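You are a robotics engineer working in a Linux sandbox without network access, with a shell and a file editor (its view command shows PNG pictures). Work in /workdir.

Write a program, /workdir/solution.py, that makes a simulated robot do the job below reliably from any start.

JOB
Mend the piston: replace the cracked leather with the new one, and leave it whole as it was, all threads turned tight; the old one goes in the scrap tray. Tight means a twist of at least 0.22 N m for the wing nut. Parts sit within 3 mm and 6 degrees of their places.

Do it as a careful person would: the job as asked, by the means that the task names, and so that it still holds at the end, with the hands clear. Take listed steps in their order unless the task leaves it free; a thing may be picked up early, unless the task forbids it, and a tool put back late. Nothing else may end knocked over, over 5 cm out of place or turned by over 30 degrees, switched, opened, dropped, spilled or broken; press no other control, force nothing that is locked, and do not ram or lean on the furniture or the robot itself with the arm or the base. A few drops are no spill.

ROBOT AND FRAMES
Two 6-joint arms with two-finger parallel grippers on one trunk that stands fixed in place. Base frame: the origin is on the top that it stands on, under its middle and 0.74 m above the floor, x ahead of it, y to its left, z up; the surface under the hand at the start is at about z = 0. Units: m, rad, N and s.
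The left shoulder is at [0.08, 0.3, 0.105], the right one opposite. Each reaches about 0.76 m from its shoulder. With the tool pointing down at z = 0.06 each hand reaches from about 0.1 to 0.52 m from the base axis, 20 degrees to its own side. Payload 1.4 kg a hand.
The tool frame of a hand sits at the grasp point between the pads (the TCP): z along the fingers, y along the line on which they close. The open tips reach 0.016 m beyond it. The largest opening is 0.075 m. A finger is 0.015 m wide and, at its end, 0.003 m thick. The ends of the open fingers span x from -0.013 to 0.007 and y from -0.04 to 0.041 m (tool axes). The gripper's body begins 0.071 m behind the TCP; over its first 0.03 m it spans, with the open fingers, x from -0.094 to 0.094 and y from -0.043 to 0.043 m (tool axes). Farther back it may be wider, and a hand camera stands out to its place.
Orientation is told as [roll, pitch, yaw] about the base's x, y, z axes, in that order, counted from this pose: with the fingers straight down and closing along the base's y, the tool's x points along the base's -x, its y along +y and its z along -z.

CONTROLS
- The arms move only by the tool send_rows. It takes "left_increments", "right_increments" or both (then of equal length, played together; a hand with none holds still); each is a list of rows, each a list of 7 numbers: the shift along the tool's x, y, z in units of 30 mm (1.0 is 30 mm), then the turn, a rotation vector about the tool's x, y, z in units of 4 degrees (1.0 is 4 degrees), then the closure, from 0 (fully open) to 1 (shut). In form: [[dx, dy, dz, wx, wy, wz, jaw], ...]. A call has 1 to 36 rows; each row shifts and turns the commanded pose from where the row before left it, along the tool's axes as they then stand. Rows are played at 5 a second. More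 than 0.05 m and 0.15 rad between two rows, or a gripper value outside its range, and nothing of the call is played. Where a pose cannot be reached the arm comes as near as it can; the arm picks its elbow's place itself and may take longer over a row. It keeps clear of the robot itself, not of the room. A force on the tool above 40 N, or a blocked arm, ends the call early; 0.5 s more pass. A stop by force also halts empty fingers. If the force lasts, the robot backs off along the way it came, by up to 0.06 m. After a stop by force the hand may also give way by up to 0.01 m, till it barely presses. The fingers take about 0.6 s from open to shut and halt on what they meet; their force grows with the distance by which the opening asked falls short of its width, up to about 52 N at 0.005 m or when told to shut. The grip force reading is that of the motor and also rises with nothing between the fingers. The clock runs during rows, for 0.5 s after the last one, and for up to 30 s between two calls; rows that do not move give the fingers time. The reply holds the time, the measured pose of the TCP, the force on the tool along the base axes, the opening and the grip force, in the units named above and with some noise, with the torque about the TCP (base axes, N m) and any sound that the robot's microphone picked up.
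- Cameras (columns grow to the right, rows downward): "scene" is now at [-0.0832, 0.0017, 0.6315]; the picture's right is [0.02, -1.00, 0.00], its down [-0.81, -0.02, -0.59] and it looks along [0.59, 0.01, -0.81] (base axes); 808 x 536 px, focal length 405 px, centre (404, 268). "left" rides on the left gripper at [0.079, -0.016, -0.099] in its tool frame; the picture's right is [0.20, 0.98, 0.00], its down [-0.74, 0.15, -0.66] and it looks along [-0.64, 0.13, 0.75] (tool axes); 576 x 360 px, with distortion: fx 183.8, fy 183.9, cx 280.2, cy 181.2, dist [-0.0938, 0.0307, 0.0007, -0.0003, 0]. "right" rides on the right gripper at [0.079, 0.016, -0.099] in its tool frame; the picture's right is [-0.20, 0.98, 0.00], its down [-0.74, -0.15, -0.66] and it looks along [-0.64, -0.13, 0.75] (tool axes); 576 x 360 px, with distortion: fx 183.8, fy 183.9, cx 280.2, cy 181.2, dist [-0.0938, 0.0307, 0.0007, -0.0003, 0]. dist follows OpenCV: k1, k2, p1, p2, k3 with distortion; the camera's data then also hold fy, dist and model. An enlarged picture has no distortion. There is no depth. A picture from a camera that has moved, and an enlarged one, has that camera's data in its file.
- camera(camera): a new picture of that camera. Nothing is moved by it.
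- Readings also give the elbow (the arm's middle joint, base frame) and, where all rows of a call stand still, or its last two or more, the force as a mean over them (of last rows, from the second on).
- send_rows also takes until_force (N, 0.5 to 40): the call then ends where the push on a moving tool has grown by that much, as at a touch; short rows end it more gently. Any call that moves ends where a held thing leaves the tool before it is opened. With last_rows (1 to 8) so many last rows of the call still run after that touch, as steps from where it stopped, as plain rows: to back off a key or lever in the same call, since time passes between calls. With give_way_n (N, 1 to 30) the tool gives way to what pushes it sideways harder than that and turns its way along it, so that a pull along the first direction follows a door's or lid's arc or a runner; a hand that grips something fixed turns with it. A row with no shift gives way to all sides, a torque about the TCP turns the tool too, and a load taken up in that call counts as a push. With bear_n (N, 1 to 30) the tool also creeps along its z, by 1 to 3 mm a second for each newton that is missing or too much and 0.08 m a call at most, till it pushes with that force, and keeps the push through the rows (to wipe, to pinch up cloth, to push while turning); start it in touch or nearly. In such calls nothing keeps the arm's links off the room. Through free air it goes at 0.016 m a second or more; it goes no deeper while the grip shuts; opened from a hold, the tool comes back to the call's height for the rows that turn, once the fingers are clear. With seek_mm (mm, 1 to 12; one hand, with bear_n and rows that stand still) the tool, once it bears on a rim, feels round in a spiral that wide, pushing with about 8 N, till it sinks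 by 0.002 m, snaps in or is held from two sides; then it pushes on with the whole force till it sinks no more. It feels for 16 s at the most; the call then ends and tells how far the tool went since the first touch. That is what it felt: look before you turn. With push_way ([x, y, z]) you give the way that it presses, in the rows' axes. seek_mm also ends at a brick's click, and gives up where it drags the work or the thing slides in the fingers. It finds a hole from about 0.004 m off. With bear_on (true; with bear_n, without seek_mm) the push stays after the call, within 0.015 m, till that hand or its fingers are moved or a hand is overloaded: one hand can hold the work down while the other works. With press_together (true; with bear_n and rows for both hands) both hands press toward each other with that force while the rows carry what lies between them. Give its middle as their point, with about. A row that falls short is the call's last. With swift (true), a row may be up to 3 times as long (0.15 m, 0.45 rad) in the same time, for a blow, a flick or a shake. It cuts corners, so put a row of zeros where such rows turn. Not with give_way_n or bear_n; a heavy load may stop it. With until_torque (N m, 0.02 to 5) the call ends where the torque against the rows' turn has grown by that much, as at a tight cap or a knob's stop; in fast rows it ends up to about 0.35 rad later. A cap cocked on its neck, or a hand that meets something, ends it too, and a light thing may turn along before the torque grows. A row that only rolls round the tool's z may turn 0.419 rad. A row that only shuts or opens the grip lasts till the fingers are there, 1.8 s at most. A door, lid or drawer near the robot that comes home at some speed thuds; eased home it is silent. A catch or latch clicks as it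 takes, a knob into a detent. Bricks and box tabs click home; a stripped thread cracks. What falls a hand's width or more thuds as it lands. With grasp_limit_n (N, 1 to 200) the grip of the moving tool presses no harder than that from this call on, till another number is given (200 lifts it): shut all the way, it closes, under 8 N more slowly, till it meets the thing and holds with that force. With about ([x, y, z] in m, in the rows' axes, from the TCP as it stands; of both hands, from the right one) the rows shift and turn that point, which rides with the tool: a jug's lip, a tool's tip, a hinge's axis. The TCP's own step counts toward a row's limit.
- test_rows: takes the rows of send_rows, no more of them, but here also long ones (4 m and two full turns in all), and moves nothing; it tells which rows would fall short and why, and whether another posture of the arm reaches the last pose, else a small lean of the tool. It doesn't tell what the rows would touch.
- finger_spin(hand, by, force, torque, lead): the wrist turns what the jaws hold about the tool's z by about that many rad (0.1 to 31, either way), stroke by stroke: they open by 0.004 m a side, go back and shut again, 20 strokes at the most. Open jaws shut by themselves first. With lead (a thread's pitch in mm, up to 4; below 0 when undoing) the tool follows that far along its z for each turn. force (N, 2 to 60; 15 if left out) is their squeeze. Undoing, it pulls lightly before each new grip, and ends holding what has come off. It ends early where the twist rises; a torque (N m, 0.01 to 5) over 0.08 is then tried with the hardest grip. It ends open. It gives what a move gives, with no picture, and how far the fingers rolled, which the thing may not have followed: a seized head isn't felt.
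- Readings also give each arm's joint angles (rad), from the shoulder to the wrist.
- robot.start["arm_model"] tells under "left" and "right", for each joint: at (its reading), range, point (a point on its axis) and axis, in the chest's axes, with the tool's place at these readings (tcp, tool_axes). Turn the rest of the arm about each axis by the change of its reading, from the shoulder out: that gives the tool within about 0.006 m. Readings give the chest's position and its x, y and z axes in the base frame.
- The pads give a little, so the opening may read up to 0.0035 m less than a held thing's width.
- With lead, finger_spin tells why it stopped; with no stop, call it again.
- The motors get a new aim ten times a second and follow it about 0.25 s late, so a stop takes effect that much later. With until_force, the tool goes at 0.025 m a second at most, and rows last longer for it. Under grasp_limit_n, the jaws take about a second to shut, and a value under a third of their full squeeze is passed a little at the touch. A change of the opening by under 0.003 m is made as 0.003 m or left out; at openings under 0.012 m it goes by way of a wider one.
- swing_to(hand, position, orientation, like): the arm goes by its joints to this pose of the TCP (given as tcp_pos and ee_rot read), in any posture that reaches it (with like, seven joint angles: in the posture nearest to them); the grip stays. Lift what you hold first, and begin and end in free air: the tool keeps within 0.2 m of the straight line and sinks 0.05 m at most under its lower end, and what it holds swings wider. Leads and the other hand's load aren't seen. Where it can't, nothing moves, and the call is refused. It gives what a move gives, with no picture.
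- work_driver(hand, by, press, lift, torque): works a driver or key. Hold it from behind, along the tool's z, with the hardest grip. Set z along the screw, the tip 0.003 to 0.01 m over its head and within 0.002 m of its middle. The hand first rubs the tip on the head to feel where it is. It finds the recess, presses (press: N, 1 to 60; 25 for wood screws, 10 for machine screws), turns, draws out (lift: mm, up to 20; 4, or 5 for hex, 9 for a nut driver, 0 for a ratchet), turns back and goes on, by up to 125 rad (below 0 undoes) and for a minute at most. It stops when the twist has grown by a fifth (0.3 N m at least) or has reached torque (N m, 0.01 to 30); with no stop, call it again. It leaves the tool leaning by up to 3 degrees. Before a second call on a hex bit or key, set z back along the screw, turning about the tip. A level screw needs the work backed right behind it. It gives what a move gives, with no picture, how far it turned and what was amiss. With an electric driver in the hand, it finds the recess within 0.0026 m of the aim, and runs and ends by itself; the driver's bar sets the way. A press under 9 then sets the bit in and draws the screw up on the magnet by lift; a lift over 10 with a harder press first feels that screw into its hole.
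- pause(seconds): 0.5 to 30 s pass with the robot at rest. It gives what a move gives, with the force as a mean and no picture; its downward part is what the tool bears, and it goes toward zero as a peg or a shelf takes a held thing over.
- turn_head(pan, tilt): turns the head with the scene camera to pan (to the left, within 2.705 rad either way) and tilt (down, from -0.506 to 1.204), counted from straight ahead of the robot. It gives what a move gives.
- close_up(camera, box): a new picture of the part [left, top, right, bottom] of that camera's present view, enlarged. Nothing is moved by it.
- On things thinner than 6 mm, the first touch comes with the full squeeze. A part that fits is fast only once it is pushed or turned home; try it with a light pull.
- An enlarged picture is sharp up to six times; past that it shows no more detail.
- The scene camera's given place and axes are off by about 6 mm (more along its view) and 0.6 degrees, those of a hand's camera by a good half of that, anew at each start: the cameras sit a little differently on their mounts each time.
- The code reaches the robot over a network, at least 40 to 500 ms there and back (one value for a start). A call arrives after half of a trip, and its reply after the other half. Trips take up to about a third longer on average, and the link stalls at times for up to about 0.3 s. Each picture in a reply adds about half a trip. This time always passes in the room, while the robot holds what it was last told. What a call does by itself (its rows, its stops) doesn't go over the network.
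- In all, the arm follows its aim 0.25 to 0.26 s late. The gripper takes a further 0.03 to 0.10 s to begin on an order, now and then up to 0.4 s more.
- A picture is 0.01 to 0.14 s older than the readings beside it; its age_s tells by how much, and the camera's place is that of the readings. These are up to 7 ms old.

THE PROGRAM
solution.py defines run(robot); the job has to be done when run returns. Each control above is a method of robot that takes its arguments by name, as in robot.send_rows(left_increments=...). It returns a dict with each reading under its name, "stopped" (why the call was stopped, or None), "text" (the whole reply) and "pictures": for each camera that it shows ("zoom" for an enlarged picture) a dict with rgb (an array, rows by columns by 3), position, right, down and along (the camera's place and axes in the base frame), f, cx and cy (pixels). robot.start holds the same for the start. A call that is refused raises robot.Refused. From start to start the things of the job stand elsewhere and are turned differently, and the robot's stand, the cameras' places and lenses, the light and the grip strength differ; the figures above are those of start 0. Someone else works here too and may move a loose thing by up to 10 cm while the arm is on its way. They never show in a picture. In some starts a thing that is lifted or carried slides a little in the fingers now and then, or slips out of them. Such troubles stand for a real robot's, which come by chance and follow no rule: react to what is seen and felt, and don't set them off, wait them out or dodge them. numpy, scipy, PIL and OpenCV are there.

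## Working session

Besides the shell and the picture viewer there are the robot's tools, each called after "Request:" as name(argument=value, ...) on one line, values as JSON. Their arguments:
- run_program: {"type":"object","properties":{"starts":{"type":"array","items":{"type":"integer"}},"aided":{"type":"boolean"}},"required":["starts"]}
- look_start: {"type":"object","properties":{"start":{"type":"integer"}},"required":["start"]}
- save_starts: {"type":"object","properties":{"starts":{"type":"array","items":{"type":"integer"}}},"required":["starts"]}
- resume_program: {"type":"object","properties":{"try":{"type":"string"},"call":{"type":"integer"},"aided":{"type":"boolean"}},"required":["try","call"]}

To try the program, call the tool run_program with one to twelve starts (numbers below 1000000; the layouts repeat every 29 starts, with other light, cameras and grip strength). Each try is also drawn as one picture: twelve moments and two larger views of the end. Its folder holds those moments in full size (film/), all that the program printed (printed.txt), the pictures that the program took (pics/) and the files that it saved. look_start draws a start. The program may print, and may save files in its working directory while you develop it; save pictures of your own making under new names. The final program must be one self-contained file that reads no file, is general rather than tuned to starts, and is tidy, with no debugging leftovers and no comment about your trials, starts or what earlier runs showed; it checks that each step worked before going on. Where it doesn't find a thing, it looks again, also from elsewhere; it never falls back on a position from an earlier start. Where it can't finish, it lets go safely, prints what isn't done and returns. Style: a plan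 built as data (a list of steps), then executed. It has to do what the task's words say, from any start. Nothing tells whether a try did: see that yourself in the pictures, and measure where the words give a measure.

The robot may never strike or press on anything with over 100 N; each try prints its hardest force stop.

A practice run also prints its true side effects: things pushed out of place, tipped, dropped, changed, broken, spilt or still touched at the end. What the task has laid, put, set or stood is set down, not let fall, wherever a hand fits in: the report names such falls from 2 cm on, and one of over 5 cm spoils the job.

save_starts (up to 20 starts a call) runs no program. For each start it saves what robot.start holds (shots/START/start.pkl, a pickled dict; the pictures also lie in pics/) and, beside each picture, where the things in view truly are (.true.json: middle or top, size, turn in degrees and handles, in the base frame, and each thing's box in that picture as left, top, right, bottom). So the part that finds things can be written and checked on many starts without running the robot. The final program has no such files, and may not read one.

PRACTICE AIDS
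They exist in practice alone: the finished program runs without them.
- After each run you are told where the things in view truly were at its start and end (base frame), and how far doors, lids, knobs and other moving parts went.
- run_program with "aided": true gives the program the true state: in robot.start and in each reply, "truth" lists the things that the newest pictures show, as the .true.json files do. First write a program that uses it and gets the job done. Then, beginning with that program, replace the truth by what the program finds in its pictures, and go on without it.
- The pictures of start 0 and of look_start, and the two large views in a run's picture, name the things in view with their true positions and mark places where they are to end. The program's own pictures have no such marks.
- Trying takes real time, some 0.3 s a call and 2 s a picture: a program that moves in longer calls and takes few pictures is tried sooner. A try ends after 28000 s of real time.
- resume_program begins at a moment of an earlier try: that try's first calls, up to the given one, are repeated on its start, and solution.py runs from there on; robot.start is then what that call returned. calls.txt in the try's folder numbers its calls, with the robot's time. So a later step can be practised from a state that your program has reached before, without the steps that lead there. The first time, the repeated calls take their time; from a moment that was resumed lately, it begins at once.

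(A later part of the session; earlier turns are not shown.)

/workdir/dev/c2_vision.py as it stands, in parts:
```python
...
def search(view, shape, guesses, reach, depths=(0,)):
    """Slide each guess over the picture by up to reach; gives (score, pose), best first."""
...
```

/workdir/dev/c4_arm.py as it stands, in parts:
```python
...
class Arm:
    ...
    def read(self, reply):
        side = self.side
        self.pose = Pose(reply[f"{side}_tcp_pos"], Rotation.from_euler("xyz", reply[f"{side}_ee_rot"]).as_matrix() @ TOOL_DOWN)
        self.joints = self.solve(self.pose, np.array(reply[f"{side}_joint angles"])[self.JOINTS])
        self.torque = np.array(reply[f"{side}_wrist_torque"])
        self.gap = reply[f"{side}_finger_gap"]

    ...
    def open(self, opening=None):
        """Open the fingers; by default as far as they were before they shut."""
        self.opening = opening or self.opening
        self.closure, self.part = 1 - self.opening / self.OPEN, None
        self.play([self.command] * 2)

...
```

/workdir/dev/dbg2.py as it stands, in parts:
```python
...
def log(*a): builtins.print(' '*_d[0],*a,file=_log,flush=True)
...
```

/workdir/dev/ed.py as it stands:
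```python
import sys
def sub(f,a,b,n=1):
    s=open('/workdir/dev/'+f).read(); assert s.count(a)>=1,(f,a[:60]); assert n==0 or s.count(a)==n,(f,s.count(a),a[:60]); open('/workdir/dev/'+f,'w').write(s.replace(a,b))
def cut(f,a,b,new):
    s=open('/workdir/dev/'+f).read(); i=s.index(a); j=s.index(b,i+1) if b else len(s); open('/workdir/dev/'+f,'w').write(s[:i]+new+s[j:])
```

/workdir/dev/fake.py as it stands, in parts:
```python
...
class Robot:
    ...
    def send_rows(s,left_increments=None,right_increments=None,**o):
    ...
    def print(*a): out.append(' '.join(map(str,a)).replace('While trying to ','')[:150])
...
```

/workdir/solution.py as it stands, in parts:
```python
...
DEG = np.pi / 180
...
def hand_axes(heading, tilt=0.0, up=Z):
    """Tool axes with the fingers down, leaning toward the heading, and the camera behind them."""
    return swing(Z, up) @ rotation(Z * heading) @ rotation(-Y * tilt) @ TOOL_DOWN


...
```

```bash
cd /workdir/dev; for d in ../runs/027_* ../runs/029_* ../runs/030_*; do python3 - $d <<'E'
import sys,re
L=open(sys.argv[1]+'/log.txt').read().split('\n')
try: i=[k for k,l in enumerate(L) if '< meeting' in l][0]
except: sys.exit()
S=[];stops=0;shut=0
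for l in L[i:]:
    if 'shut gap' in l: shut+=1
    if 'stopped in row' in l: stops+=1
    m=re.search(r'see \d+ seat (\S+) at \[([^\]]*)\]',l)
    if m:
        S.append([float(v) for v in m.group(2).split()])
        if shut: break
if len(S)>1: print(sys.argv[1][8:],'stops',stops,'seat moved',[round(b-a,1) for a,b in zip(S[0],S[-1])],L[i].split('meeting')[1])
E
done
```

```text
027_start32 stops 2 seat moved [-0.1, 0.4, -4.1]  (P[240   0 220],0,-0)
027_start35 stops 0 seat moved [-1.3, 0.3, -0.5]  (P[240   0 220],0,-0)
027_start46 stops 0 seat moved [-1.0, 0.4, 0.1]  (P[320   0 180],0,-0)
027_start47 stops 4 seat moved [-5.2, -1.9, -6.3]  (P[240   0 220],0,-0)
027_start50 stops 2 seat moved [-3.3, -1.1, -7.8]  (P[240   0 220],0,-0)
027_start55 stops 2 seat moved [-2.0, 0.1, 0.0]  (P[360  80 140],0.7854,-0)
029_start58 stops 0 seat moved [-1.0, 1.0, 0.0]  (P[280 -40 180],0,-0)
029_start60 stops 1 seat moved [0.7, 0.8, -4.6]  (P[280 -40 180],0,-0)
029_start63 stops 1 seat moved [-3.4, 1.7, -2.0]  (P[360 -40 140],-0,0)
029_start66 stops 2 seat moved [-1.8, -0.3, -8.8]  (P[240   0 220],0,-0)
029_start75 stops 0 seat moved [0.8, 1.4, 0.9]  (P[320   0 180],0,-0)
029_start84 stops 1 seat moved [1.7, 0.7, -6.0]  (P[240 -80 180],0,-0.7854)
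030_start101 stops 1 seat moved [-4.5, -1.4, -4.7]  (P[280 -40 220],0,-0)
030_start105 stops 1 seat moved [-6.4, -0.4, -8.3]  (P[ 280 -120  140],0,-0.7854)
030_start108 stops 0 seat moved [0.0, 0.8, 2.6]  (P[280 -80 180],0,-0)
030_start110 stops 2 seat moved [5.8, 1.9, -14.5]  (P[ 280 -120  140],0,-0.7854)
030_start88 stops 1 seat moved [14.7, 4.0, -6.1]  (P[ 280 -120  140],0,-0.7854)
030_start90 stops 2 seat moved [-3.2, -1.2, -4.2]  (P[280 -40 220],0,-0)
030_start92 stops 1 seat moved [-2.9, 1.6, -3.2]  (P[360 -40 140],-0,0)
030_start94 stops 2 seat moved [-0.8, -0.4, -9.5]  (P[ 280 -120  140],0,-0.7854)
030_start96 stops 1 seat moved [-2.4, -0.1, -7.7]  (P[ 280 -120  140],0,-0.7854)
030_start99 stops 2 seat moved [-0.3, -0.2, -14.5]  (P[ 280 -120  140],0,-0.7854)
```

```bash
cd /workdir/runs; for r in 030_start94 030_start99 030_start88 030_start105; do echo $r; grep -n "grasp_limit_n.\{0,3\}15" $r/calls.txt | head -2 | cut -c1-200; done; sed -n 1,3p 030_start94/calls.txt | cut -c1-200
```

```text
030_start94
030_start99
030_start88
030_start105
1 8.5 s close_up
2 12.1 s close_up
3 13.0 s close_up
```

```bash
cd /workdir/runs; for r in 030_start94 030_start99 030_start88 030_start105; do echo $r; n=$(awk '/> meeting/{f=1} f&&/shut gap/{print p; exit} / see /{p=$2}' $r/log.txt); grep -n close_up $r/calls.txt | sed -n "$((10#$n+1))p" | cut -d: -f1 > /tmp/n; sed -n "$(cat /tmp/n),+4p" $r/calls.txt | cut -c1-160; done
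```

```text
030_start94
210 489.3 s close_up
211 490.8 s send_rows
212 493.4 s send_rows
213 494.9 s send_rows
214 496.3 s send_rows
030_start99
213 503.8 s close_up
214 505.4 s send_rows
215 508.1 s send_rows
216 509.8 s send_rows
217 511.3 s send_rows
030_start88
212 478.1 s close_up
213 479.6 s send_rows
214 482.1 s send_rows
215 484.0 s send_rows
216 485.3 s send_rows
030_start105
215 468.6 s close_up
216 470.0 s send_rows
217 472.4 s send_rows
218 473.9 s send_rows
219 475.2 s send_rows
```

```bash
cd /workdir/dev; cat > xs.py <<'E'
import numpy as np, cv2
V=dict(deeper=4,force=15,shut=50,who='left',step=2,pull=26,last=8)
def up(t): t=np.radians(t); return np.array([-np.sin(t),0,-np.cos(t)])
def run(robot):
    ims=[]
    def rep(w,r,pic=True):
        print(w,'gap %.1f %.1f'%(r['right_finger_gap']*1e3,r['right_gripper_force']),'L',np.round(np.array(r['left_tcp_pos'])*1e3).astype(int).tolist(),'R',np.round(np.array(r['right_tcp_pos'])*1e3).astype(int).tolist(),r['left_contact_force'][1],r['right_contact_force'][1],(r['stopped'] or '')[:50],'THUD'*('thud' in r['text']))
        if pic: ims.append(cv2.resize(robot.close_up(camera='right',box=[130,110,418,290])['pictures']['zoom']['rgb'],(400,250),interpolation=cv2.INTER_AREA))
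    row=lambda d,j:[float(v) for v in (*(d/30),0,0,0,j)]
    rep('deeper',robot.send_rows(right_increments=[row(-up(25)*V['deeper']/2,0)]*2+[row(np.zeros(3),0)]),False)
    j=1-V['shut']/75
    rep('shut',robot.send_rows(right_increments=[row(np.zeros(3),j)]*2,grasp_limit_n=V['force']))
    n=V['pull']//V['step']
    rep('pull',robot.send_rows(**({'left_increments':[row(up(20)*V['step'],1)]*n} if V['who']=='left' else {'right_increments':[row(up(25)*V['step'],j)]*n})))
    rep('last',robot.send_rows(right_increments=[row(np.zeros(3),1)]*6,grasp_limit_n=V['last']))
    rep('away',robot.send_rows(right_increments=[row(up(25)*10,1)]*3))
    cv2.imwrite('x.jpg',(255*(np.hstack(ims)[...,::-1]/255.)**.7).astype(np.uint8))
E
cp ../solution.py bak/solution_030.py; python3 - <<'E'
exec(open('/workdir/dev/off.py').read())
print(hand_axes(0,25*DEG).T@Z)
E
cp xs.py ../solution.py
```

```text
[-0.42  0.   -0.91]
```

Request:
resume_program(try="030_start94", call=211)

```text
start 94: the program ran to its end; ended at 505 s after 9 calls; force stops 0; side effects: wj valve seat is still touched; picture: runs/031_start94/film.png
truly, at the start (base frame, m): new leather middle [0.19, 0.122, 0.008], turned 153.0 degrees; brass valve seat middle [0.29, 0.15, 0.084], turned -90.0 degrees; red valve disc middle [0.29, 0.15, 0.104], turned -90.0 degrees; iron valve weight middle [0.29, 0.15, 0.119], turned -90.0 degrees; steel collar middle [0.29, 0.15, 0.136], turned -90.0 degrees; wing nut middle [0.29, 0.15, 0.154], turned -90.0 degrees; cracked leather middle [0.29, 0.15, 0.073], turned -90.0 degrees; scrap top [0.298, -0.054, 0.004], turned -7.0 degrees; piston leaflet middle [0.539, 0.209, 0.133], turned -89.0 degrees; scrap tray middle [0.298, -0.054, 0.012], turned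 -7.0 degrees; seedling pot middle [0.65, -0.44, 0.043], turned 0.0 degrees
truly, at the end (base frame, m): new leather middle [0.19, 0.122, 0.008], turned 153.0 degrees; brass valve seat middle [0.281, -0.083, 0.126], turned -2.0 degrees; red valve disc middle [0.186, 0.475, 0.005], turned 44.0 degrees; iron valve weight middle [0.341, 0.376, 0.011], turned -41.0 degrees; wing nut middle [0.278, 0.298, 0.012], turned 180.0 degrees; cracked leather middle [0.155, -0.223, 0.008], turned -141.0 degrees; scrap top [0.298, -0.054, 0.004], turned -7.0 degrees; scrap tray middle [0.298, -0.054, 0.012], turned -7.0 degrees; piston leaflet middle [0.539, 0.209, 0.133], turned -89.0 degrees
deeper gap 75.0 0.0 L [275, -87, 150] R [263, -119, 156] 0.9 0.2  
shut gap 55.4 15.5 L [275, -87, 150] R [264, -118, 157] -0.3 -0.6  
pull gap 50.1 0.8 L [275, -70, 145] R [263, -118, 156] -2.2 1.0 stopped in row 11 (right hand): the held thing lef 
last gap 0.0 24.7 L [275, -70, 137] R [263, -118, 157] 0.1 -0.7  THUD
away gap 0.0 24.5 L [275, -70, 137] R [262, -147, 152] -0.6 1.9
```

Request:
resume_program(try="030_start99", call=214)

```text
start 99: the program ran to its end; ended at 518 s after 9 calls; force stops 0; side effects: wj worn is still touched; wj valve seat is still touched; picture: runs/032_start99/film.png
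truly, at the start (base frame, m): new leather middle [0.148, 0.178, 0.008], turned -135.0 degrees; brass valve seat middle [0.29, 0.15, 0.084], turned -90.0 degrees; red valve disc middle [0.29, 0.15, 0.104], turned -90.0 degrees; iron valve weight middle [0.29, 0.15, 0.119], turned -90.0 degrees; steel collar middle [0.29, 0.15, 0.136], turned -90.0 degrees; wing nut middle [0.29, 0.15, 0.154], turned -90.0 degrees; cracked leather middle [0.29, 0.15, 0.073], turned -90.0 degrees; scrap top [0.37, -0.1, 0.004], turned -90.0 degrees; piston leaflet middle [0.575, 0.16, 0.133], turned -92.0 degrees; scrap tray middle [0.37, -0.1, 0.012], turned -90.0 degrees; seedling pot middle [0.65, -0.44, 0.043], turned 0.0 degrees
truly, at the end (base frame, m): new leather middle [0.148, 0.178, 0.008], turned -135.0 degrees; brass valve seat middle [0.291, -0.097, 0.131], turned 2.0 degrees; red valve disc middle [0.257, 0.376, 0.005], turned -79.0 degrees; iron valve weight middle [0.402, 0.239, 0.011], turned -66.0 degrees; steel collar middle [0.182, 0.066, 0.006], turned -119.0 degrees; wing nut middle [0.26, 0.282, 0.012], turned -141.0 degrees; cracked leather middle [0.298, -0.148, 0.121], turned -6.0 degrees; scrap tray middle [0.37, -0.1, 0.012], turned -90.0 degrees; piston leaflet middle [0.575, 0.16, 0.133], turned -92.0 degrees
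deeper gap 75.0 0.1 L [276, -87, 148] R [282, -122, 144] -0.3 -0.1  
shut gap 55.5 13.8 L [276, -87, 148] R [282, -121, 144] -0.2 -0.7  
pull gap 49.8 1.4 L [278, -76, 146] R [281, -121, 143] -1.1 -0.4 stopped in row 7 (right hand): the held thing left 
last gap 46.5 7.4 L [280, -77, 141] R [280, -121, 141] 0.9 -2.1  
away gap 30.2 6.9 L [279, -76, 140] R [281, -150, 139] 0.6 1.9
```

```bash
cd /workdir/runs; python3 -c "
import cv2,numpy as np
cv2.imwrite('/tmp/m.png',np.vstack([cv2.imread(r+'/x.jpg') for r in ('031_start94','032_start99')]))"
```

```text
(no output)
```

View /tmp/m.png

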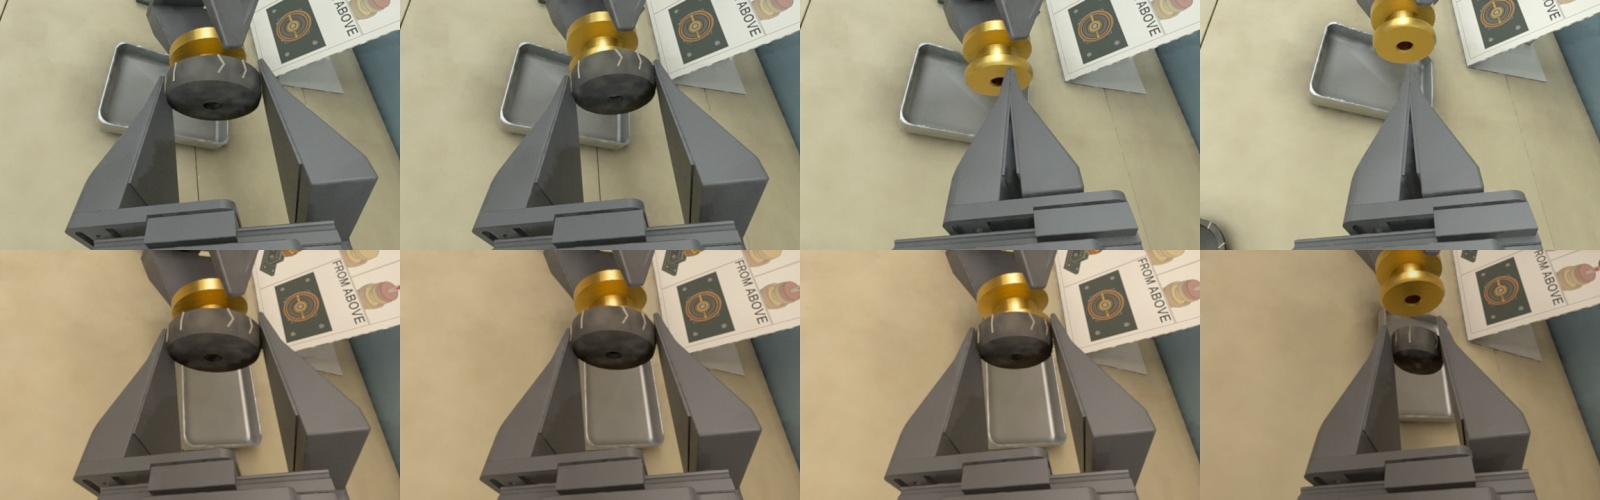

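```bash
cd /workdir/dev; sed -i "s/^V=.*/V=dict(deeper=6,force=50,shut=49,who='left',step=2,pull=26,last=8)/" xs.py; cp xs.py ../solution.py
```

```text
(no output)
```

Request:
resume_program(try="030_start94", call=211)

```text
start 94: the program ran to its end; ended at 502 s after 9 calls; force stops 0; side effects: wj valve seat is still touched; wj worn was dropped, not set down; picture: runs/033_start94/film.png
truly, at the start (base frame, m): new leather middle [0.19, 0.122, 0.008], turned 153.0 degrees; brass valve seat middle [0.29, 0.15, 0.084], turned -90.0 degrees; red valve disc middle [0.29, 0.15, 0.104], turned -90.0 degrees; iron valve weight middle [0.29, 0.15, 0.119], turned -90.0 degrees; steel collar middle [0.29, 0.15, 0.136], turned -90.0 degrees; wing nut middle [0.29, 0.15, 0.154], turned -90.0 degrees; cracked leather middle [0.29, 0.15, 0.073], turned -90.0 degrees; scrap top [0.298, -0.054, 0.004], turned -7.0 degrees; piston leaflet middle [0.539, 0.209, 0.133], turned -89.0 degrees; scrap tray middle [0.298, -0.054, 0.012], turned -7.0 degrees; seedling pot middle [0.65, -0.44, 0.043], turned 0.0 degrees
truly, at the end (base frame, m): 
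deeper gap 75.0 0.0 L [275, -87, 150] R [264, -117, 158] 0.9 0.0  
shut gap 55.3 47.1 L [276, -87, 150] R [264, -116, 158] -0.6 -0.5  
pull gap 47.0 44.9 L [277, -79, 150] R [264, -115, 158] -1.6 0.5 stopped in row 6 (right hand): the held thing left 
last gap 50.4 10.6 L [277, -79, 145] R [265, -116, 154] 0.1 -0.1  
away gap 33.9 0.1 L [276, -79, 144] R [264, -145, 154] 0.0 0.8 stopped in row 3 (right hand): the held thing left THUD
```

```bash
cd /workdir/dev; sed -i "s/^V=.*/V=dict(deeper=6,force=50,shut=46,then=51,who='right',step=2,pull=26,last=8)/; s/^    n=V\['pull'\]/    j=1-V['then']\/75; n=V['pull']/" xs.py; cp xs.py ../solution.py
```

```text
(no output)
```

Request:
resume_program(try="030_start94", call=211)

```text
start 94: the program ran to its end; ended at 502 s after 9 calls; force stops 0; side effects: wj valve seat is still touched; picture: runs/034_start94/film.png
truly, at the start (base frame, m): new leather middle [0.19, 0.122, 0.008], turned 153.0 degrees; brass valve seat middle [0.29, 0.15, 0.084], turned -90.0 degrees; red valve disc middle [0.29, 0.15, 0.104], turned -90.0 degrees; iron valve weight middle [0.29, 0.15, 0.119], turned -90.0 degrees; steel collar middle [0.29, 0.15, 0.136], turned -90.0 degrees; wing nut middle [0.29, 0.15, 0.154], turned -90.0 degrees; cracked leather middle [0.29, 0.15, 0.073], turned -90.0 degrees; scrap top [0.298, -0.054, 0.004], turned -7.0 degrees; piston leaflet middle [0.539, 0.209, 0.133], turned -89.0 degrees; scrap tray middle [0.298, -0.054, 0.012], turned -7.0 degrees; seedling pot middle [0.65, -0.44, 0.043], turned 0.0 degrees
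truly, at the end (base frame, m): new leather middle [0.19, 0.122, 0.008], turned 153.0 degrees; brass valve seat middle [0.282, -0.101, 0.127], turned 0.0 degrees; red valve disc middle [0.186, 0.475, 0.005], turned 44.0 degrees; wing nut middle [0.278, 0.298, 0.012], turned 180.0 degrees; cracked leather middle [0.27, -0.201, 0.009], turned 71.0 degrees; scrap top [0.298, -0.054, 0.004], turned -7.0 degrees; scrap tray middle [0.298, -0.054, 0.012], turned -7.0 degrees; piston leaflet middle [0.539, 0.209, 0.133], turned -89.0 degrees
deeper gap 75.0 0.0 L [275, -87, 150] R [264, -117, 158] 0.9 0.0  
shut gap 55.3 47.1 L [276, -87, 150] R [264, -116, 158] -0.6 -0.5  
pull gap 50.1 16.7 L [275, -87, 148] R [262, -120, 156] -0.5 0.0 stopped in row 5 (right hand): the held thing left 
last gap 51.0 5.2 L [276, -87, 145] R [262, -120, 154] -0.7 -0.8  
away gap 32.1 0.0 L [275, -88, 145] R [262, -150, 154] -0.6 0.2 stopped in row 3 (right hand): the held thing left THUD
```

```bash
cd /workdir/dev; sed -i "s/^V=.*/V=dict(deeper=6,force=50,shut=51,then=51,who='right',step=40,pull=40,last=8)/" xs.py; cp xs.py ../solution.py
```

```text
(no output)
```

Request:
resume_program(try="030_start94", call=211)

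```text
start 94: the program ran to its end; ended at 504 s after 9 calls; force stops 0; side effects: wj valve seat is still touched; wj worn was dropped, not set down; picture: runs/035_start94/film.png
truly, at the start (base frame, m): new leather middle [0.19, 0.122, 0.008], turned 153.0 degrees; brass valve seat middle [0.29, 0.15, 0.084], turned -90.0 degrees; red valve disc middle [0.29, 0.15, 0.104], turned -90.0 degrees; iron valve weight middle [0.29, 0.15, 0.119], turned -90.0 degrees; steel collar middle [0.29, 0.15, 0.136], turned -90.0 degrees; wing nut middle [0.29, 0.15, 0.154], turned -90.0 degrees; cracked leather middle [0.29, 0.15, 0.073], turned -90.0 degrees; scrap top [0.298, -0.054, 0.004], turned -7.0 degrees; piston leaflet middle [0.539, 0.209, 0.133], turned -89.0 degrees; scrap tray middle [0.298, -0.054, 0.012], turned -7.0 degrees; seedling pot middle [0.65, -0.44, 0.043], turned 0.0 degrees
truly, at the end (base frame, m): new leather middle [0.19, 0.122, 0.008], turned 153.0 degrees; brass valve seat middle [0.284, -0.103, 0.135], turned 13.0 degrees; red valve disc middle [0.186, 0.475, 0.005], turned 44.0 degrees; wing nut middle [0.278, 0.298, 0.012], turned 180.0 degrees; cracked leather middle [0.164, -0.24, 0.008], turned -55.0 degrees; scrap top [0.298, -0.054, 0.004], turned -7.0 degrees; scrap tray middle [0.298, -0.054, 0.012], turned -7.0 degrees; piston leaflet middle [0.539, 0.209, 0.133], turned -89.0 degrees
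deeper gap 75.0 0.0 L [275, -87, 150] R [264, -117, 158] 0.9 0.0  
shut gap 55.3 44.4 L [276, -87, 150] R [264, -116, 158] -0.6 -0.7  
pull gap 51.2 0.1 L [275, -89, 147] R [264, -155, 160] -0.3 -0.4 stopped in row 1 (right hand): the held thing left 
last gap 0.0 6.3 L [275, -89, 146] R [264, -155, 160] -0.7 0.0  
away gap 0.0 6.4 L [275, -89, 146] R [262, -184, 156] 0.0 1.2
```

Request:
resume_program(try="030_start99", call=214)

```text
start 99: the program ran to its end; ended at 518 s after 9 calls; force stops 0; side effects: wj valve seat is still touched; picture: runs/036_start99/film.png
truly, at the start (base frame, m): new leather middle [0.148, 0.178, 0.008], turned -135.0 degrees; brass valve seat middle [0.29, 0.15, 0.084], turned -90.0 degrees; red valve disc middle [0.29, 0.15, 0.104], turned -90.0 degrees; iron valve weight middle [0.29, 0.15, 0.119], turned -90.0 degrees; steel collar middle [0.29, 0.15, 0.136], turned -90.0 degrees; wing nut middle [0.29, 0.15, 0.154], turned -90.0 degrees; cracked leather middle [0.29, 0.15, 0.073], turned -90.0 degrees; scrap top [0.37, -0.1, 0.004], turned -90.0 degrees; piston leaflet middle [0.575, 0.16, 0.133], turned -92.0 degrees; scrap tray middle [0.37, -0.1, 0.012], turned -90.0 degrees; seedling pot middle [0.65, -0.44, 0.043], turned 0.0 degrees
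truly, at the end (base frame, m): new leather middle [0.148, 0.178, 0.008], turned -135.0 degrees; brass valve seat middle [0.282, -0.109, 0.128], turned -4.0 degrees; red valve disc middle [0.257, 0.376, 0.005], turned -79.0 degrees; iron valve weight middle [0.402, 0.239, 0.011], turned -66.0 degrees; steel collar middle [0.182, 0.066, 0.006], turned -119.0 degrees; wing nut middle [0.26, 0.282, 0.012], turned -141.0 degrees; cracked leather middle [0.295, -0.193, 0.008], turned 53.0 degrees; scrap top [0.37, -0.1, 0.004], turned -90.0 degrees; scrap tray middle [0.37, -0.1, 0.012], turned -90.0 degrees; piston leaflet middle [0.575, 0.16, 0.133], turned -92.0 degrees
deeper gap 75.0 0.1 L [276, -87, 148] R [281, -119, 144] -0.3 -0.1  
shut gap 55.8 40.8 L [276, -87, 148] R [281, -119, 144] 0.3 -0.1  
pull gap 51.0 0.0 L [273, -88, 147] R [279, -159, 141] 0.0 2.3 stopped in row 1 (right hand): the held thing left 
last gap 0.0 0.1 L [272, -88, 138] R [278, -159, 140] 0.3 -0.4  
away gap 0.0 0.1 L [272, -88, 138] R [277, -187, 138] -0.5 1.9
```

```bash
cd /workdir/dev; cat > xs.py <<'E'
import numpy as np, cv2
V=dict(deeper=5,force=25,light=2.5,last=7)
def up(t): t=np.radians(t); return np.array([-np.sin(t),0,-np.cos(t)])
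def run(robot):
    ims=[]
    def rep(w,r,pic=True):
        print(w,'gap %.1f %.1f'%(r['right_finger_gap']*1e3,r['right_gripper_force']),'L',np.round(np.array(r['left_tcp_pos'])*1e3).astype(int).tolist(),'R',np.round(np.array(r['right_tcp_pos'])*1e3).astype(int).tolist(),(r['stopped'] or '')[:17],'THUD'*('thud' in r['text']))
        if pic: ims.append(cv2.resize(robot.close_up(camera='right',box=[190,110,382,230])['pictures']['zoom']['rgb'],(400,250),interpolation=cv2.INTER_AREA))
        return r
    row=lambda d,j:[float(v) for v in (*(d/30),0,0,0,j)]
    robot.send_rows(right_increments=[row(-up(25)*V['deeper']/2,0)]*2+[row(np.zeros(3),0)])
    r=rep('shut',robot.send_rows(right_increments=[row(np.zeros(3),1)]*2,grasp_limit_n=V['force']))
    for k in range(14):
        if r['right_finger_gap']<.0525: break
        r=rep('tug',robot.send_rows(right_increments=[row(up(25)*2,1)]),False)
    rep('light',robot.send_rows(right_increments=[row(np.zeros(3),1)]*4,grasp_limit_n=V['light']))
    for k in range(3):
        r=rep('pull',robot.send_rows(right_increments=[row(up(25)*2,1)]*12),k==0)
        if not r['stopped']: break
    rep('last',robot.send_rows(right_increments=[row(np.zeros(3),1)]*6,grasp_limit_n=V['last']))
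    cv2.imwrite('x.jpg',(255*(np.hstack(ims)[...,::-1]/255.)**.7).astype(np.uint8))
E
cp xs.py ../solution.py
```

```text
(no output)
```

Request:
resume_program(try="030_start94", call=211)

```text
start 94: the program ran to its end; ended at 509 s after 12 calls; force stops 0; side effects: wj valve seat is still touched; picture: runs/037_start94/film.png
truly, at the start (base frame, m): new leather middle [0.19, 0.122, 0.008], turned 153.0 degrees; brass valve seat middle [0.29, 0.15, 0.084], turned -90.0 degrees; red valve disc middle [0.29, 0.15, 0.104], turned -90.0 degrees; iron valve weight middle [0.29, 0.15, 0.119], turned -90.0 degrees; steel collar middle [0.29, 0.15, 0.136], turned -90.0 degrees; wing nut middle [0.29, 0.15, 0.154], turned -90.0 degrees; cracked leather middle [0.29, 0.15, 0.073], turned -90.0 degrees; scrap top [0.298, -0.054, 0.004], turned -7.0 degrees; piston leaflet middle [0.539, 0.209, 0.133], turned -89.0 degrees; scrap tray middle [0.298, -0.054, 0.012], turned -7.0 degrees; seedling pot middle [0.65, -0.44, 0.043], turned 0.0 degrees
truly, at the end (base frame, m): new leather middle [0.19, 0.122, 0.008], turned 153.0 degrees; brass valve seat middle [0.279, -0.102, 0.131], turned -5.0 degrees; red valve disc middle [0.186, 0.475, 0.005], turned 44.0 degrees; wing nut middle [0.278, 0.298, 0.012], turned 180.0 degrees; cracked leather middle [0.263, -0.423, 0.008], turned 149.0 degrees; scrap top [0.298, -0.054, 0.004], turned -7.0 degrees; scrap tray middle [0.298, -0.054, 0.012], turned -7.0 degrees; piston leaflet middle [0.539, 0.209, 0.133], turned -89.0 degrees
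shut gap 55.3 22.1 L [275, -87, 150] R [264, -117, 157]  
tug gap 55.3 21.6 L [275, -87, 150] R [264, -118, 157]  
tug gap 49.0 23.4 L [276, -87, 149] R [263, -120, 156]  
light gap 49.4 5.2 L [276, -87, 150] R [263, -120, 156]  
pull gap 37.2 0.0 L [274, -89, 142] R [264, -141, 155] stopped in row 12 THUD
pull gap 0.0 29.7 L [273, -89, 142] R [264, -165, 152]  
last gap 0.0 30.4 L [273, -88, 142] R [264, -165, 152]
```

Request:
resume_program(try="030_start99", call=214)

```text
start 99: the program ran to its end; ended at 522 s after 12 calls; force stops 0; side effects: wj worn is still touched; wj valve seat is still touched; picture: runs/038_start99/film.png
truly, at the start (base frame, m): new leather middle [0.148, 0.178, 0.008], turned -135.0 degrees; brass valve seat middle [0.29, 0.15, 0.084], turned -90.0 degrees; red valve disc middle [0.29, 0.15, 0.104], turned -90.0 degrees; iron valve weight middle [0.29, 0.15, 0.119], turned -90.0 degrees; steel collar middle [0.29, 0.15, 0.136], turned -90.0 degrees; wing nut middle [0.29, 0.15, 0.154], turned -90.0 degrees; cracked leather middle [0.29, 0.15, 0.073], turned -90.0 degrees; scrap top [0.37, -0.1, 0.004], turned -90.0 degrees; piston leaflet middle [0.575, 0.16, 0.133], turned -92.0 degrees; scrap tray middle [0.37, -0.1, 0.012], turned -90.0 degrees; seedling pot middle [0.65, -0.44, 0.043], turned 0.0 degrees
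truly, at the end (base frame, m): new leather middle [0.148, 0.178, 0.008], turned -135.0 degrees; brass valve seat middle [0.282, -0.11, 0.137], turned -9.0 degrees; red valve disc middle [0.257, 0.376, 0.005], turned -79.0 degrees; iron valve weight middle [0.402, 0.239, 0.011], turned -66.0 degrees; steel collar middle [0.182, 0.066, 0.006], turned -119.0 degrees; wing nut middle [0.26, 0.282, 0.012], turned -141.0 degrees; cracked leather middle [0.294, -0.148, 0.127], turned -9.0 degrees; scrap top [0.37, -0.1, 0.004], turned -90.0 degrees; scrap tray middle [0.37, -0.1, 0.012], turned -90.0 degrees; piston leaflet middle [0.575, 0.16, 0.133], turned -92.0 degrees
shut gap 55.8 25.0 L [276, -87, 148] R [281, -120, 143]  
tug gap 55.8 25.0 L [276, -87, 147] R [280, -122, 142]  
tug gap 55.8 24.3 L [275, -87, 147] R [280, -122, 142]  
tug gap 47.0 23.3 L [275, -87, 146] R [281, -125, 143]  
light gap 47.3 5.4 L [276, -87, 148] R [281, -125, 144]  
pull gap 39.5 3.5 L [273, -88, 147] R [281, -148, 139]  
last gap 32.3 7.5 L [273, -88, 147] R [281, -148, 140]
```

```bash
cd /workdir/runs; python3 -c "
import cv2,numpy as np
cv2.imwrite('/tmp/m.png',np.vstack([cv2.imread(r+'/x.jpg') for r in ('037_start94','038_start99')]))"
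```

```text
(no output)
```

View /tmp/m.png

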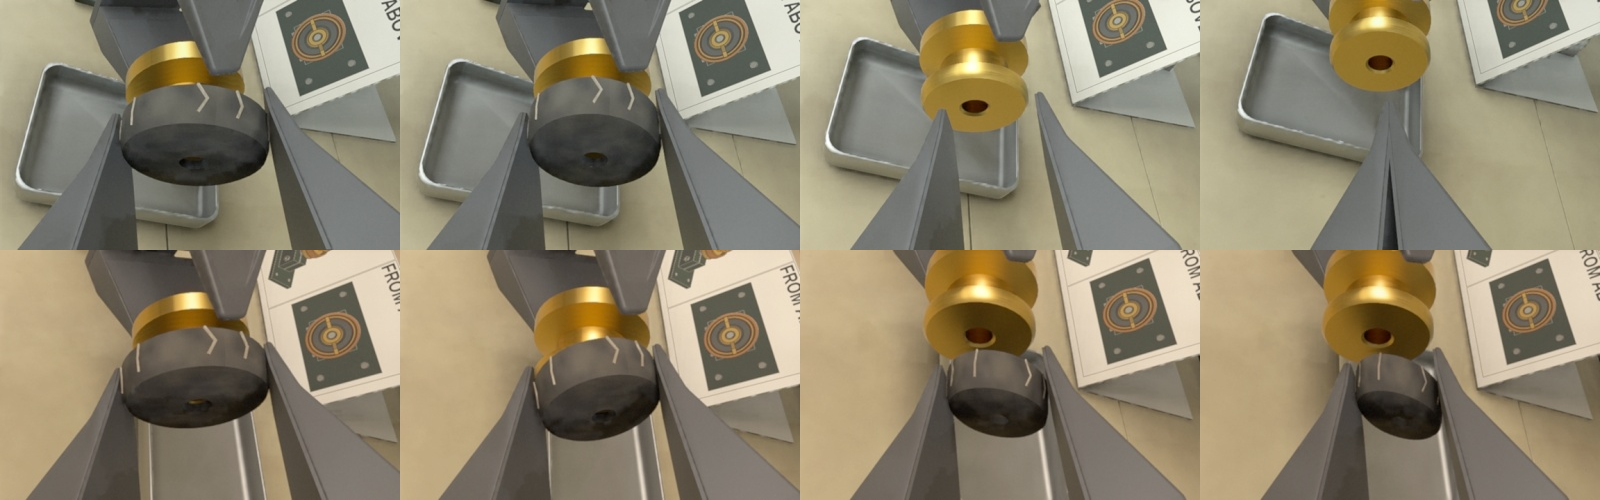

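```bash
cd /workdir/dev; python3 - <<'E'
from ed import *
sub('xs.py',"V=dict(deeper=5,force=25,light=2.5,last=7)","V=dict(deeper=10,force=25,light=52,last=7)")
sub('xs.py',"[row(np.zeros(3),1)]*4,grasp_limit_n=V['light']))","[row(np.zeros(3),1-V['light']/75)]*4))")
sub('xs.py',"[row(up(25)*2,1)]*12","[row(up(25)*2,1-V['light']/75)]*14")
E
cp xs.py ../solution.py
```

```text
(no output)
```

Request:
resume_program(try="030_start94", call=211)

```text
start 94: the program ran to its end; ended at 508 s after 12 calls; force stops 0; side effects: wj worn is still touched; wj valve seat is still touched; picture: runs/039_start94/film.png
truly, at the start (base frame, m): new leather middle [0.19, 0.122, 0.008], turned 153.0 degrees; brass valve seat middle [0.29, 0.15, 0.084], turned -90.0 degrees; red valve disc middle [0.29, 0.15, 0.104], turned -90.0 degrees; iron valve weight middle [0.29, 0.15, 0.119], turned -90.0 degrees; steel collar middle [0.29, 0.15, 0.136], turned -90.0 degrees; wing nut middle [0.29, 0.15, 0.154], turned -90.0 degrees; cracked leather middle [0.29, 0.15, 0.073], turned -90.0 degrees; scrap top [0.298, -0.054, 0.004], turned -7.0 degrees; piston leaflet middle [0.539, 0.209, 0.133], turned -89.0 degrees; scrap tray middle [0.298, -0.054, 0.012], turned -7.0 degrees; seedling pot middle [0.65, -0.44, 0.043], turned 0.0 degrees
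truly, at the end (base frame, m): new leather middle [0.19, 0.122, 0.008], turned 153.0 degrees; brass valve seat middle [0.284, -0.1, 0.133], turned -3.0 degrees; red valve disc middle [0.186, 0.475, 0.005], turned 44.0 degrees; wing nut middle [0.278, 0.298, 0.012], turned 180.0 degrees; cracked leather middle [0.289, -0.144, 0.125], turned -9.0 degrees; scrap top [0.298, -0.054, 0.004], turned -7.0 degrees; scrap tray middle [0.298, -0.054, 0.012], turned -7.0 degrees; piston leaflet middle [0.539, 0.209, 0.133], turned -89.0 degrees
shut gap 55.3 21.9 L [276, -87, 151] R [265, -112, 160]  
tug gap 55.3 21.7 L [276, -87, 151] R [264, -113, 159]  
tug gap 48.9 19.8 L [276, -87, 150] R [263, -115, 157]  
light gap 55.2 25.9 L [276, -87, 150] R [264, -115, 157]  
pull gap 51.0 1.4 L [276, -87, 150] R [264, -120, 156] stopped in row 4  
pull gap 50.8 1.0 L [277, -87, 145] R [264, -147, 152]  
last gap 31.5 6.7 L [277, -87, 144] R [264, -147, 153]
```

Request:
resume_program(try="030_start99", call=214)

```text
start 99: the program ran to its end; ended at 528 s after 13 calls; force stops 0; side effects: wj valve seat is still touched; picture: runs/040_start99/film.png
truly, at the start (base frame, m): new leather middle [0.148, 0.178, 0.008], turned -135.0 degrees; brass valve seat middle [0.29, 0.15, 0.084], turned -90.0 degrees; red valve disc middle [0.29, 0.15, 0.104], turned -90.0 degrees; iron valve weight middle [0.29, 0.15, 0.119], turned -90.0 degrees; steel collar middle [0.29, 0.15, 0.136], turned -90.0 degrees; wing nut middle [0.29, 0.15, 0.154], turned -90.0 degrees; cracked leather middle [0.29, 0.15, 0.073], turned -90.0 degrees; scrap top [0.37, -0.1, 0.004], turned -90.0 degrees; piston leaflet middle [0.575, 0.16, 0.133], turned -92.0 degrees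; scrap tray middle [0.37, -0.1, 0.012], turned -90.0 degrees; seedling pot middle [0.65, -0.44, 0.043], turned 0.0 degrees
truly, at the end (base frame, m): new leather middle [0.148, 0.178, 0.008], turned -135.0 degrees; brass valve seat middle [0.283, -0.11, 0.131], turned 0.0 degrees; red valve disc middle [0.257, 0.376, 0.005], turned -79.0 degrees; iron valve weight middle [0.402, 0.239, 0.011], turned -66.0 degrees; steel collar middle [0.182, 0.066, 0.006], turned -119.0 degrees; wing nut middle [0.26, 0.282, 0.012], turned -141.0 degrees; cracked leather middle [0.321, -0.214, 0.008], turned 117.0 degrees; scrap top [0.37, -0.1, 0.004], turned -90.0 degrees; scrap tray middle [0.37, -0.1, 0.012], turned -90.0 degrees; piston leaflet middle [0.575, 0.16, 0.133], turned -92.0 degrees
shut gap 55.8 23.8 L [276, -87, 148] R [281, -115, 143]  
tug gap 55.8 24.2 L [275, -87, 147] R [280, -117, 141]  
tug gap 55.8 23.8 L [275, -87, 147] R [281, -118, 141]  
tug gap 48.5 27.4 L [275, -87, 148] R [282, -120, 143]  
light gap 55.3 29.0 L [275, -87, 147] R [282, -120, 142]  
pull gap 50.5 4.1 L [274, -88, 144] R [280, -124, 141] stopped in row 3  
pull gap 53.0 0.1 L [272, -88, 141] R [280, -151, 139]  
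last gap 0.0 10.5 L [272, -88, 141] R [280, -151, 139]
```

```bash
cd /workdir/runs; python3 -c "
import cv2,numpy as np
cv2.imwrite('/tmp/m.png',np.vstack([cv2.imread(r+'/x.jpg') for r in ('039_start94','040_start99')]))"
```

```text
(no output)
```

View /tmp/m.png

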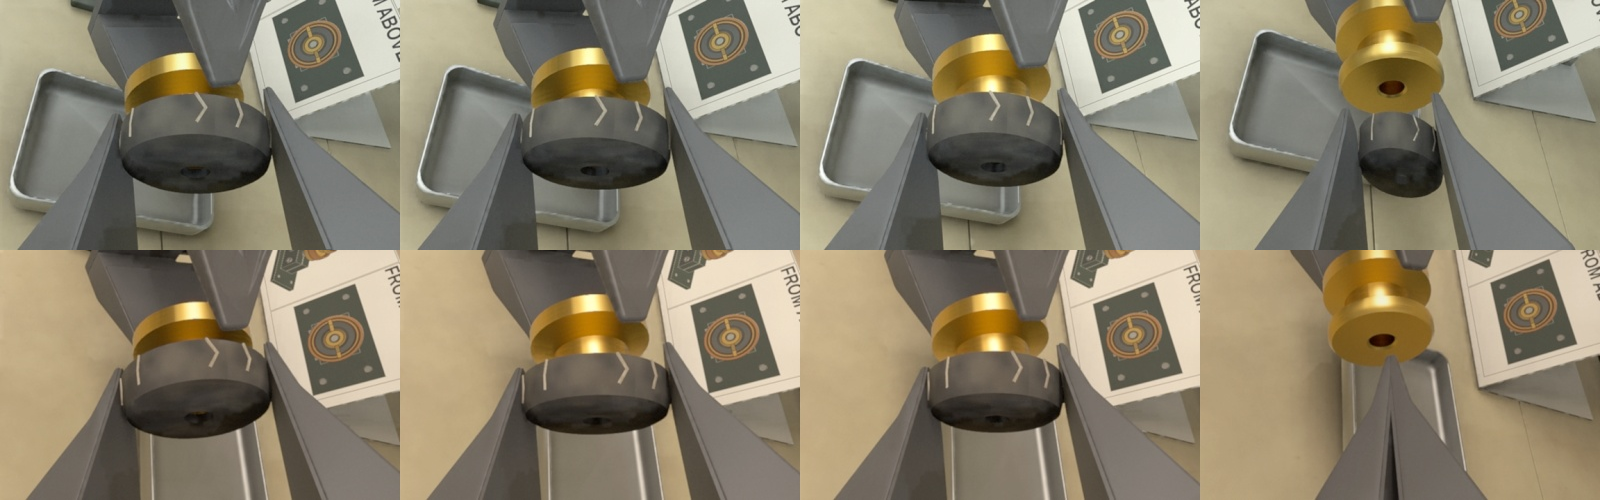

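```bash
cd /workdir/dev; python3 - <<'E'
from ed import *
sub('xs.py',"V=dict(deeper=10,force=25,light=52,last=7)","V=dict(deeper=10,force=25,light=0,limit=1.5,last=7)")
sub('xs.py',"[row(np.zeros(3),1-V['light']/75)]*4))","[row(np.zeros(3),1-V['light']/75)]*4,grasp_limit_n=V['limit']))")
E
cp xs.py ../solution.py
```

```text
(no output)
```

Request:
resume_program(try="030_start94", call=211)

```text
start 94: the program ran to its end; ended at 508 s after 12 calls; force stops 0; side effects: wj valve seat is still touched; wj worn was dropped, not set down; picture: runs/041_start94/film.png
truly, at the start (base frame, m): new leather middle [0.19, 0.122, 0.008], turned 153.0 degrees; brass valve seat middle [0.29, 0.15, 0.084], turned -90.0 degrees; red valve disc middle [0.29, 0.15, 0.104], turned -90.0 degrees; iron valve weight middle [0.29, 0.15, 0.119], turned -90.0 degrees; steel collar middle [0.29, 0.15, 0.136], turned -90.0 degrees; wing nut middle [0.29, 0.15, 0.154], turned -90.0 degrees; cracked leather middle [0.29, 0.15, 0.073], turned -90.0 degrees; scrap top [0.298, -0.054, 0.004], turned -7.0 degrees; piston leaflet middle [0.539, 0.209, 0.133], turned -89.0 degrees; scrap tray middle [0.298, -0.054, 0.012], turned -7.0 degrees; seedling pot middle [0.65, -0.44, 0.043], turned 0.0 degrees
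truly, at the end (base frame, m): new leather middle [0.19, 0.122, 0.008], turned 153.0 degrees; brass valve seat middle [0.28, -0.101, 0.132], turned -4.0 degrees; red valve disc middle [0.186, 0.475, 0.005], turned 44.0 degrees; wing nut middle [0.278, 0.298, 0.012], turned 180.0 degrees; cracked leather middle [0.26, -0.159, 0.008], turned -124.0 degrees; scrap top [0.298, -0.054, 0.004], turned -7.0 degrees; scrap tray middle [0.298, -0.054, 0.012], turned -7.0 degrees; piston leaflet middle [0.539, 0.209, 0.133], turned -89.0 degrees
shut gap 55.3 21.9 L [276, -87, 151] R [265, -112, 160]  
tug gap 55.3 22.7 L [276, -87, 151] R [264, -113, 159]  
tug gap 48.9 19.9 L [276, -87, 150] R [263, -115, 157]  
light gap 49.6 5.8 L [276, -87, 150] R [263, -115, 157]  
pull gap 37.0 0.0 L [274, -87, 151] R [265, -137, 155] stopped in row 12 THUD
pull gap 0.0 33.8 L [274, -88, 143] R [264, -163, 152]  
last gap 0.0 34.1 L [274, -88, 143] R [264, -163, 152]
```

Request:
resume_program(try="030_start99", call=214)

```text
start 99: the program ran to its end; ended at 523 s after 12 calls; force stops 0; side effects: wj valve seat is still touched; picture: runs/042_start99/film.png
truly, at the start (base frame, m): new leather middle [0.148, 0.178, 0.008], turned -135.0 degrees; brass valve seat middle [0.29, 0.15, 0.084], turned -90.0 degrees; red valve disc middle [0.29, 0.15, 0.104], turned -90.0 degrees; iron valve weight middle [0.29, 0.15, 0.119], turned -90.0 degrees; steel collar middle [0.29, 0.15, 0.136], turned -90.0 degrees; wing nut middle [0.29, 0.15, 0.154], turned -90.0 degrees; cracked leather middle [0.29, 0.15, 0.073], turned -90.0 degrees; scrap top [0.37, -0.1, 0.004], turned -90.0 degrees; piston leaflet middle [0.575, 0.16, 0.133], turned -92.0 degrees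; scrap tray middle [0.37, -0.1, 0.012], turned -90.0 degrees; seedling pot middle [0.65, -0.44, 0.043], turned 0.0 degrees
truly, at the end (base frame, m): new leather middle [0.148, 0.178, 0.008], turned -135.0 degrees; brass valve seat middle [0.282, -0.11, 0.13], turned 0.0 degrees; red valve disc middle [0.257, 0.376, 0.005], turned -79.0 degrees; iron valve weight middle [0.402, 0.239, 0.011], turned -66.0 degrees; steel collar middle [0.182, 0.066, 0.006], turned -119.0 degrees; wing nut middle [0.26, 0.282, 0.012], turned -141.0 degrees; cracked leather middle [0.3, -0.204, 0.008], turned 46.0 degrees; scrap top [0.37, -0.1, 0.004], turned -90.0 degrees; scrap tray middle [0.37, -0.1, 0.012], turned -90.0 degrees; piston leaflet middle [0.575, 0.16, 0.133], turned -92.0 degrees
shut gap 55.8 23.8 L [276, -87, 148] R [281, -115, 143]  
tug gap 55.8 24.2 L [275, -87, 147] R [280, -117, 141]  
tug gap 55.8 23.8 L [275, -87, 147] R [281, -118, 141]  
tug gap 48.5 27.4 L [275, -87, 148] R [282, -120, 143]  
light gap 50.0 5.5 L [275, -87, 148] R [283, -120, 144]  
pull gap 43.7 2.3 L [272, -89, 148] R [281, -148, 139]  
last gap 14.3 0.1 L [271, -89, 140] R [281, -149, 140] stopped in row 3
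```

```bash
cd /workdir/runs; for r in 030_start90 030_start101 029_start66; do echo $r; n=$(awk '/> meeting/{f=1} f&&/shut gap/{print p; exit} / see /{p=$2}' $r/log.txt); grep close_up $r/calls.txt | sed -n "$((10#$n+1))p"; done; cd ../dev; sed -i "s/^V=.*/V=dict(deeper=3,force=25,light=0,limit=8,last=8)/" xs.py; cp xs.py ../solution.py
```

```text
030_start90
205 440.0 s close_up
030_start101
209 439.2 s close_up
029_start66
216 552.9 s close_up
```

Request:
resume_program(try="030_start90", call=206)

```text
start 90: the program ran to its end; ended at 455 s after 12 calls; force stops 0; side effects: wj worn is still touched; wj valve seat is still touched; picture: runs/043_start90/film.png
truly, at the start (base frame, m): new leather middle [0.155, 0.144, 0.008], turned 155.0 degrees; brass valve seat middle [0.29, 0.15, 0.084], turned -90.0 degrees; red valve disc middle [0.29, 0.15, 0.104], turned -90.0 degrees; iron valve weight middle [0.29, 0.15, 0.119], turned -90.0 degrees; steel collar middle [0.29, 0.15, 0.136], turned -90.0 degrees; wing nut middle [0.29, 0.15, 0.154], turned -90.0 degrees; cracked leather middle [0.29, 0.15, 0.073], turned -90.0 degrees; scrap top [0.293, -0.107, 0.004], turned 172.0 degrees; piston leaflet middle [0.564, 0.289, 0.133], turned -83.0 degrees; scrap tray middle [0.293, -0.107, 0.012], turned 172.0 degrees; seedling pot middle [0.65, -0.44, 0.043], turned 0.0 degrees
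truly, at the end (base frame, m): new leather middle [0.155, 0.144, 0.008], turned 155.0 degrees; brass valve seat middle [0.287, -0.023, 0.217], turned 0.0 degrees; red valve disc middle [0.4, 0.048, 0.005], turned -49.0 degrees; iron valve weight middle [0.243, 0.394, 0.011], turned 17.0 degrees; steel collar middle [0.203, 0.033, 0.006], turned -118.0 degrees; wing nut middle [0.297, 0.299, 0.012], turned 179.0 degrees; cracked leather middle [0.292, -0.065, 0.218], turned -9.0 degrees; scrap top [0.293, -0.107, 0.004], turned 172.0 degrees; scrap tray middle [0.293, -0.107, 0.012], turned 172.0 degrees; piston leaflet middle [0.564, 0.289, 0.133], turned -83.0 degrees
shut gap 55.1 22.5 L [280, -5, 228] R [300, -36, 202]  
tug gap 55.1 23.0 L [280, -5, 228] R [300, -36, 203]  
tug gap 55.1 22.4 L [279, -5, 228] R [300, -37, 203]  
tug gap 49.1 22.8 L [278, -5, 229] R [300, -39, 203]  
light gap 49.1 6.0 L [279, -5, 230] R [300, -40, 203]  
pull gap 33.0 6.8 L [278, -5, 231] R [302, -68, 207]  
last gap 33.0 7.1 L [278, -5, 231] R [302, -68, 207]
```

Request:
resume_program(try="030_start101", call=210)

```text
start 101: the program ran to its end; ended at 453 s after 12 calls; force stops 0; side effects: wj worn is still touched; wj valve seat is still touched; picture: runs/044_start101/film.png
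truly, at the start (base frame, m): new leather middle [0.132, 0.185, 0.008], turned 47.0 degrees; brass valve seat middle [0.29, 0.15, 0.084], turned -90.0 degrees; red valve disc middle [0.29, 0.15, 0.104], turned -90.0 degrees; iron valve weight middle [0.29, 0.15, 0.119], turned -90.0 degrees; steel collar middle [0.29, 0.15, 0.136], turned -90.0 degrees; wing nut middle [0.29, 0.15, 0.154], turned -90.0 degrees; cracked leather middle [0.29, 0.15, 0.073], turned -90.0 degrees; scrap top [0.228, -0.113, 0.004], turned 69.0 degrees; piston leaflet middle [0.586, 0.305, 0.133], turned -100.0 degrees; scrap tray middle [0.228, -0.113, 0.012], turned 69.0 degrees; seedling pot middle [0.65, -0.44, 0.043], turned 0.0 degrees
truly, at the end (base frame, m): 
shut gap 55.2 22.3 L [278, -4, 229] R [300, -42, 206]  
tug gap 55.2 23.0 L [278, -4, 229] R [301, -43, 206]  
tug gap 55.2 22.0 L [278, -4, 229] R [301, -44, 206]  
tug gap 49.0 22.8 L [277, -4, 231] R [300, -45, 206]  
light gap 49.9 11.4 L [277, -4, 232] R [300, -46, 207]  
pull gap 33.2 6.8 L [276, -4, 234] R [302, -74, 211]  
last gap 33.2 6.4 L [276, -4, 234] R [302, -74, 211]
```

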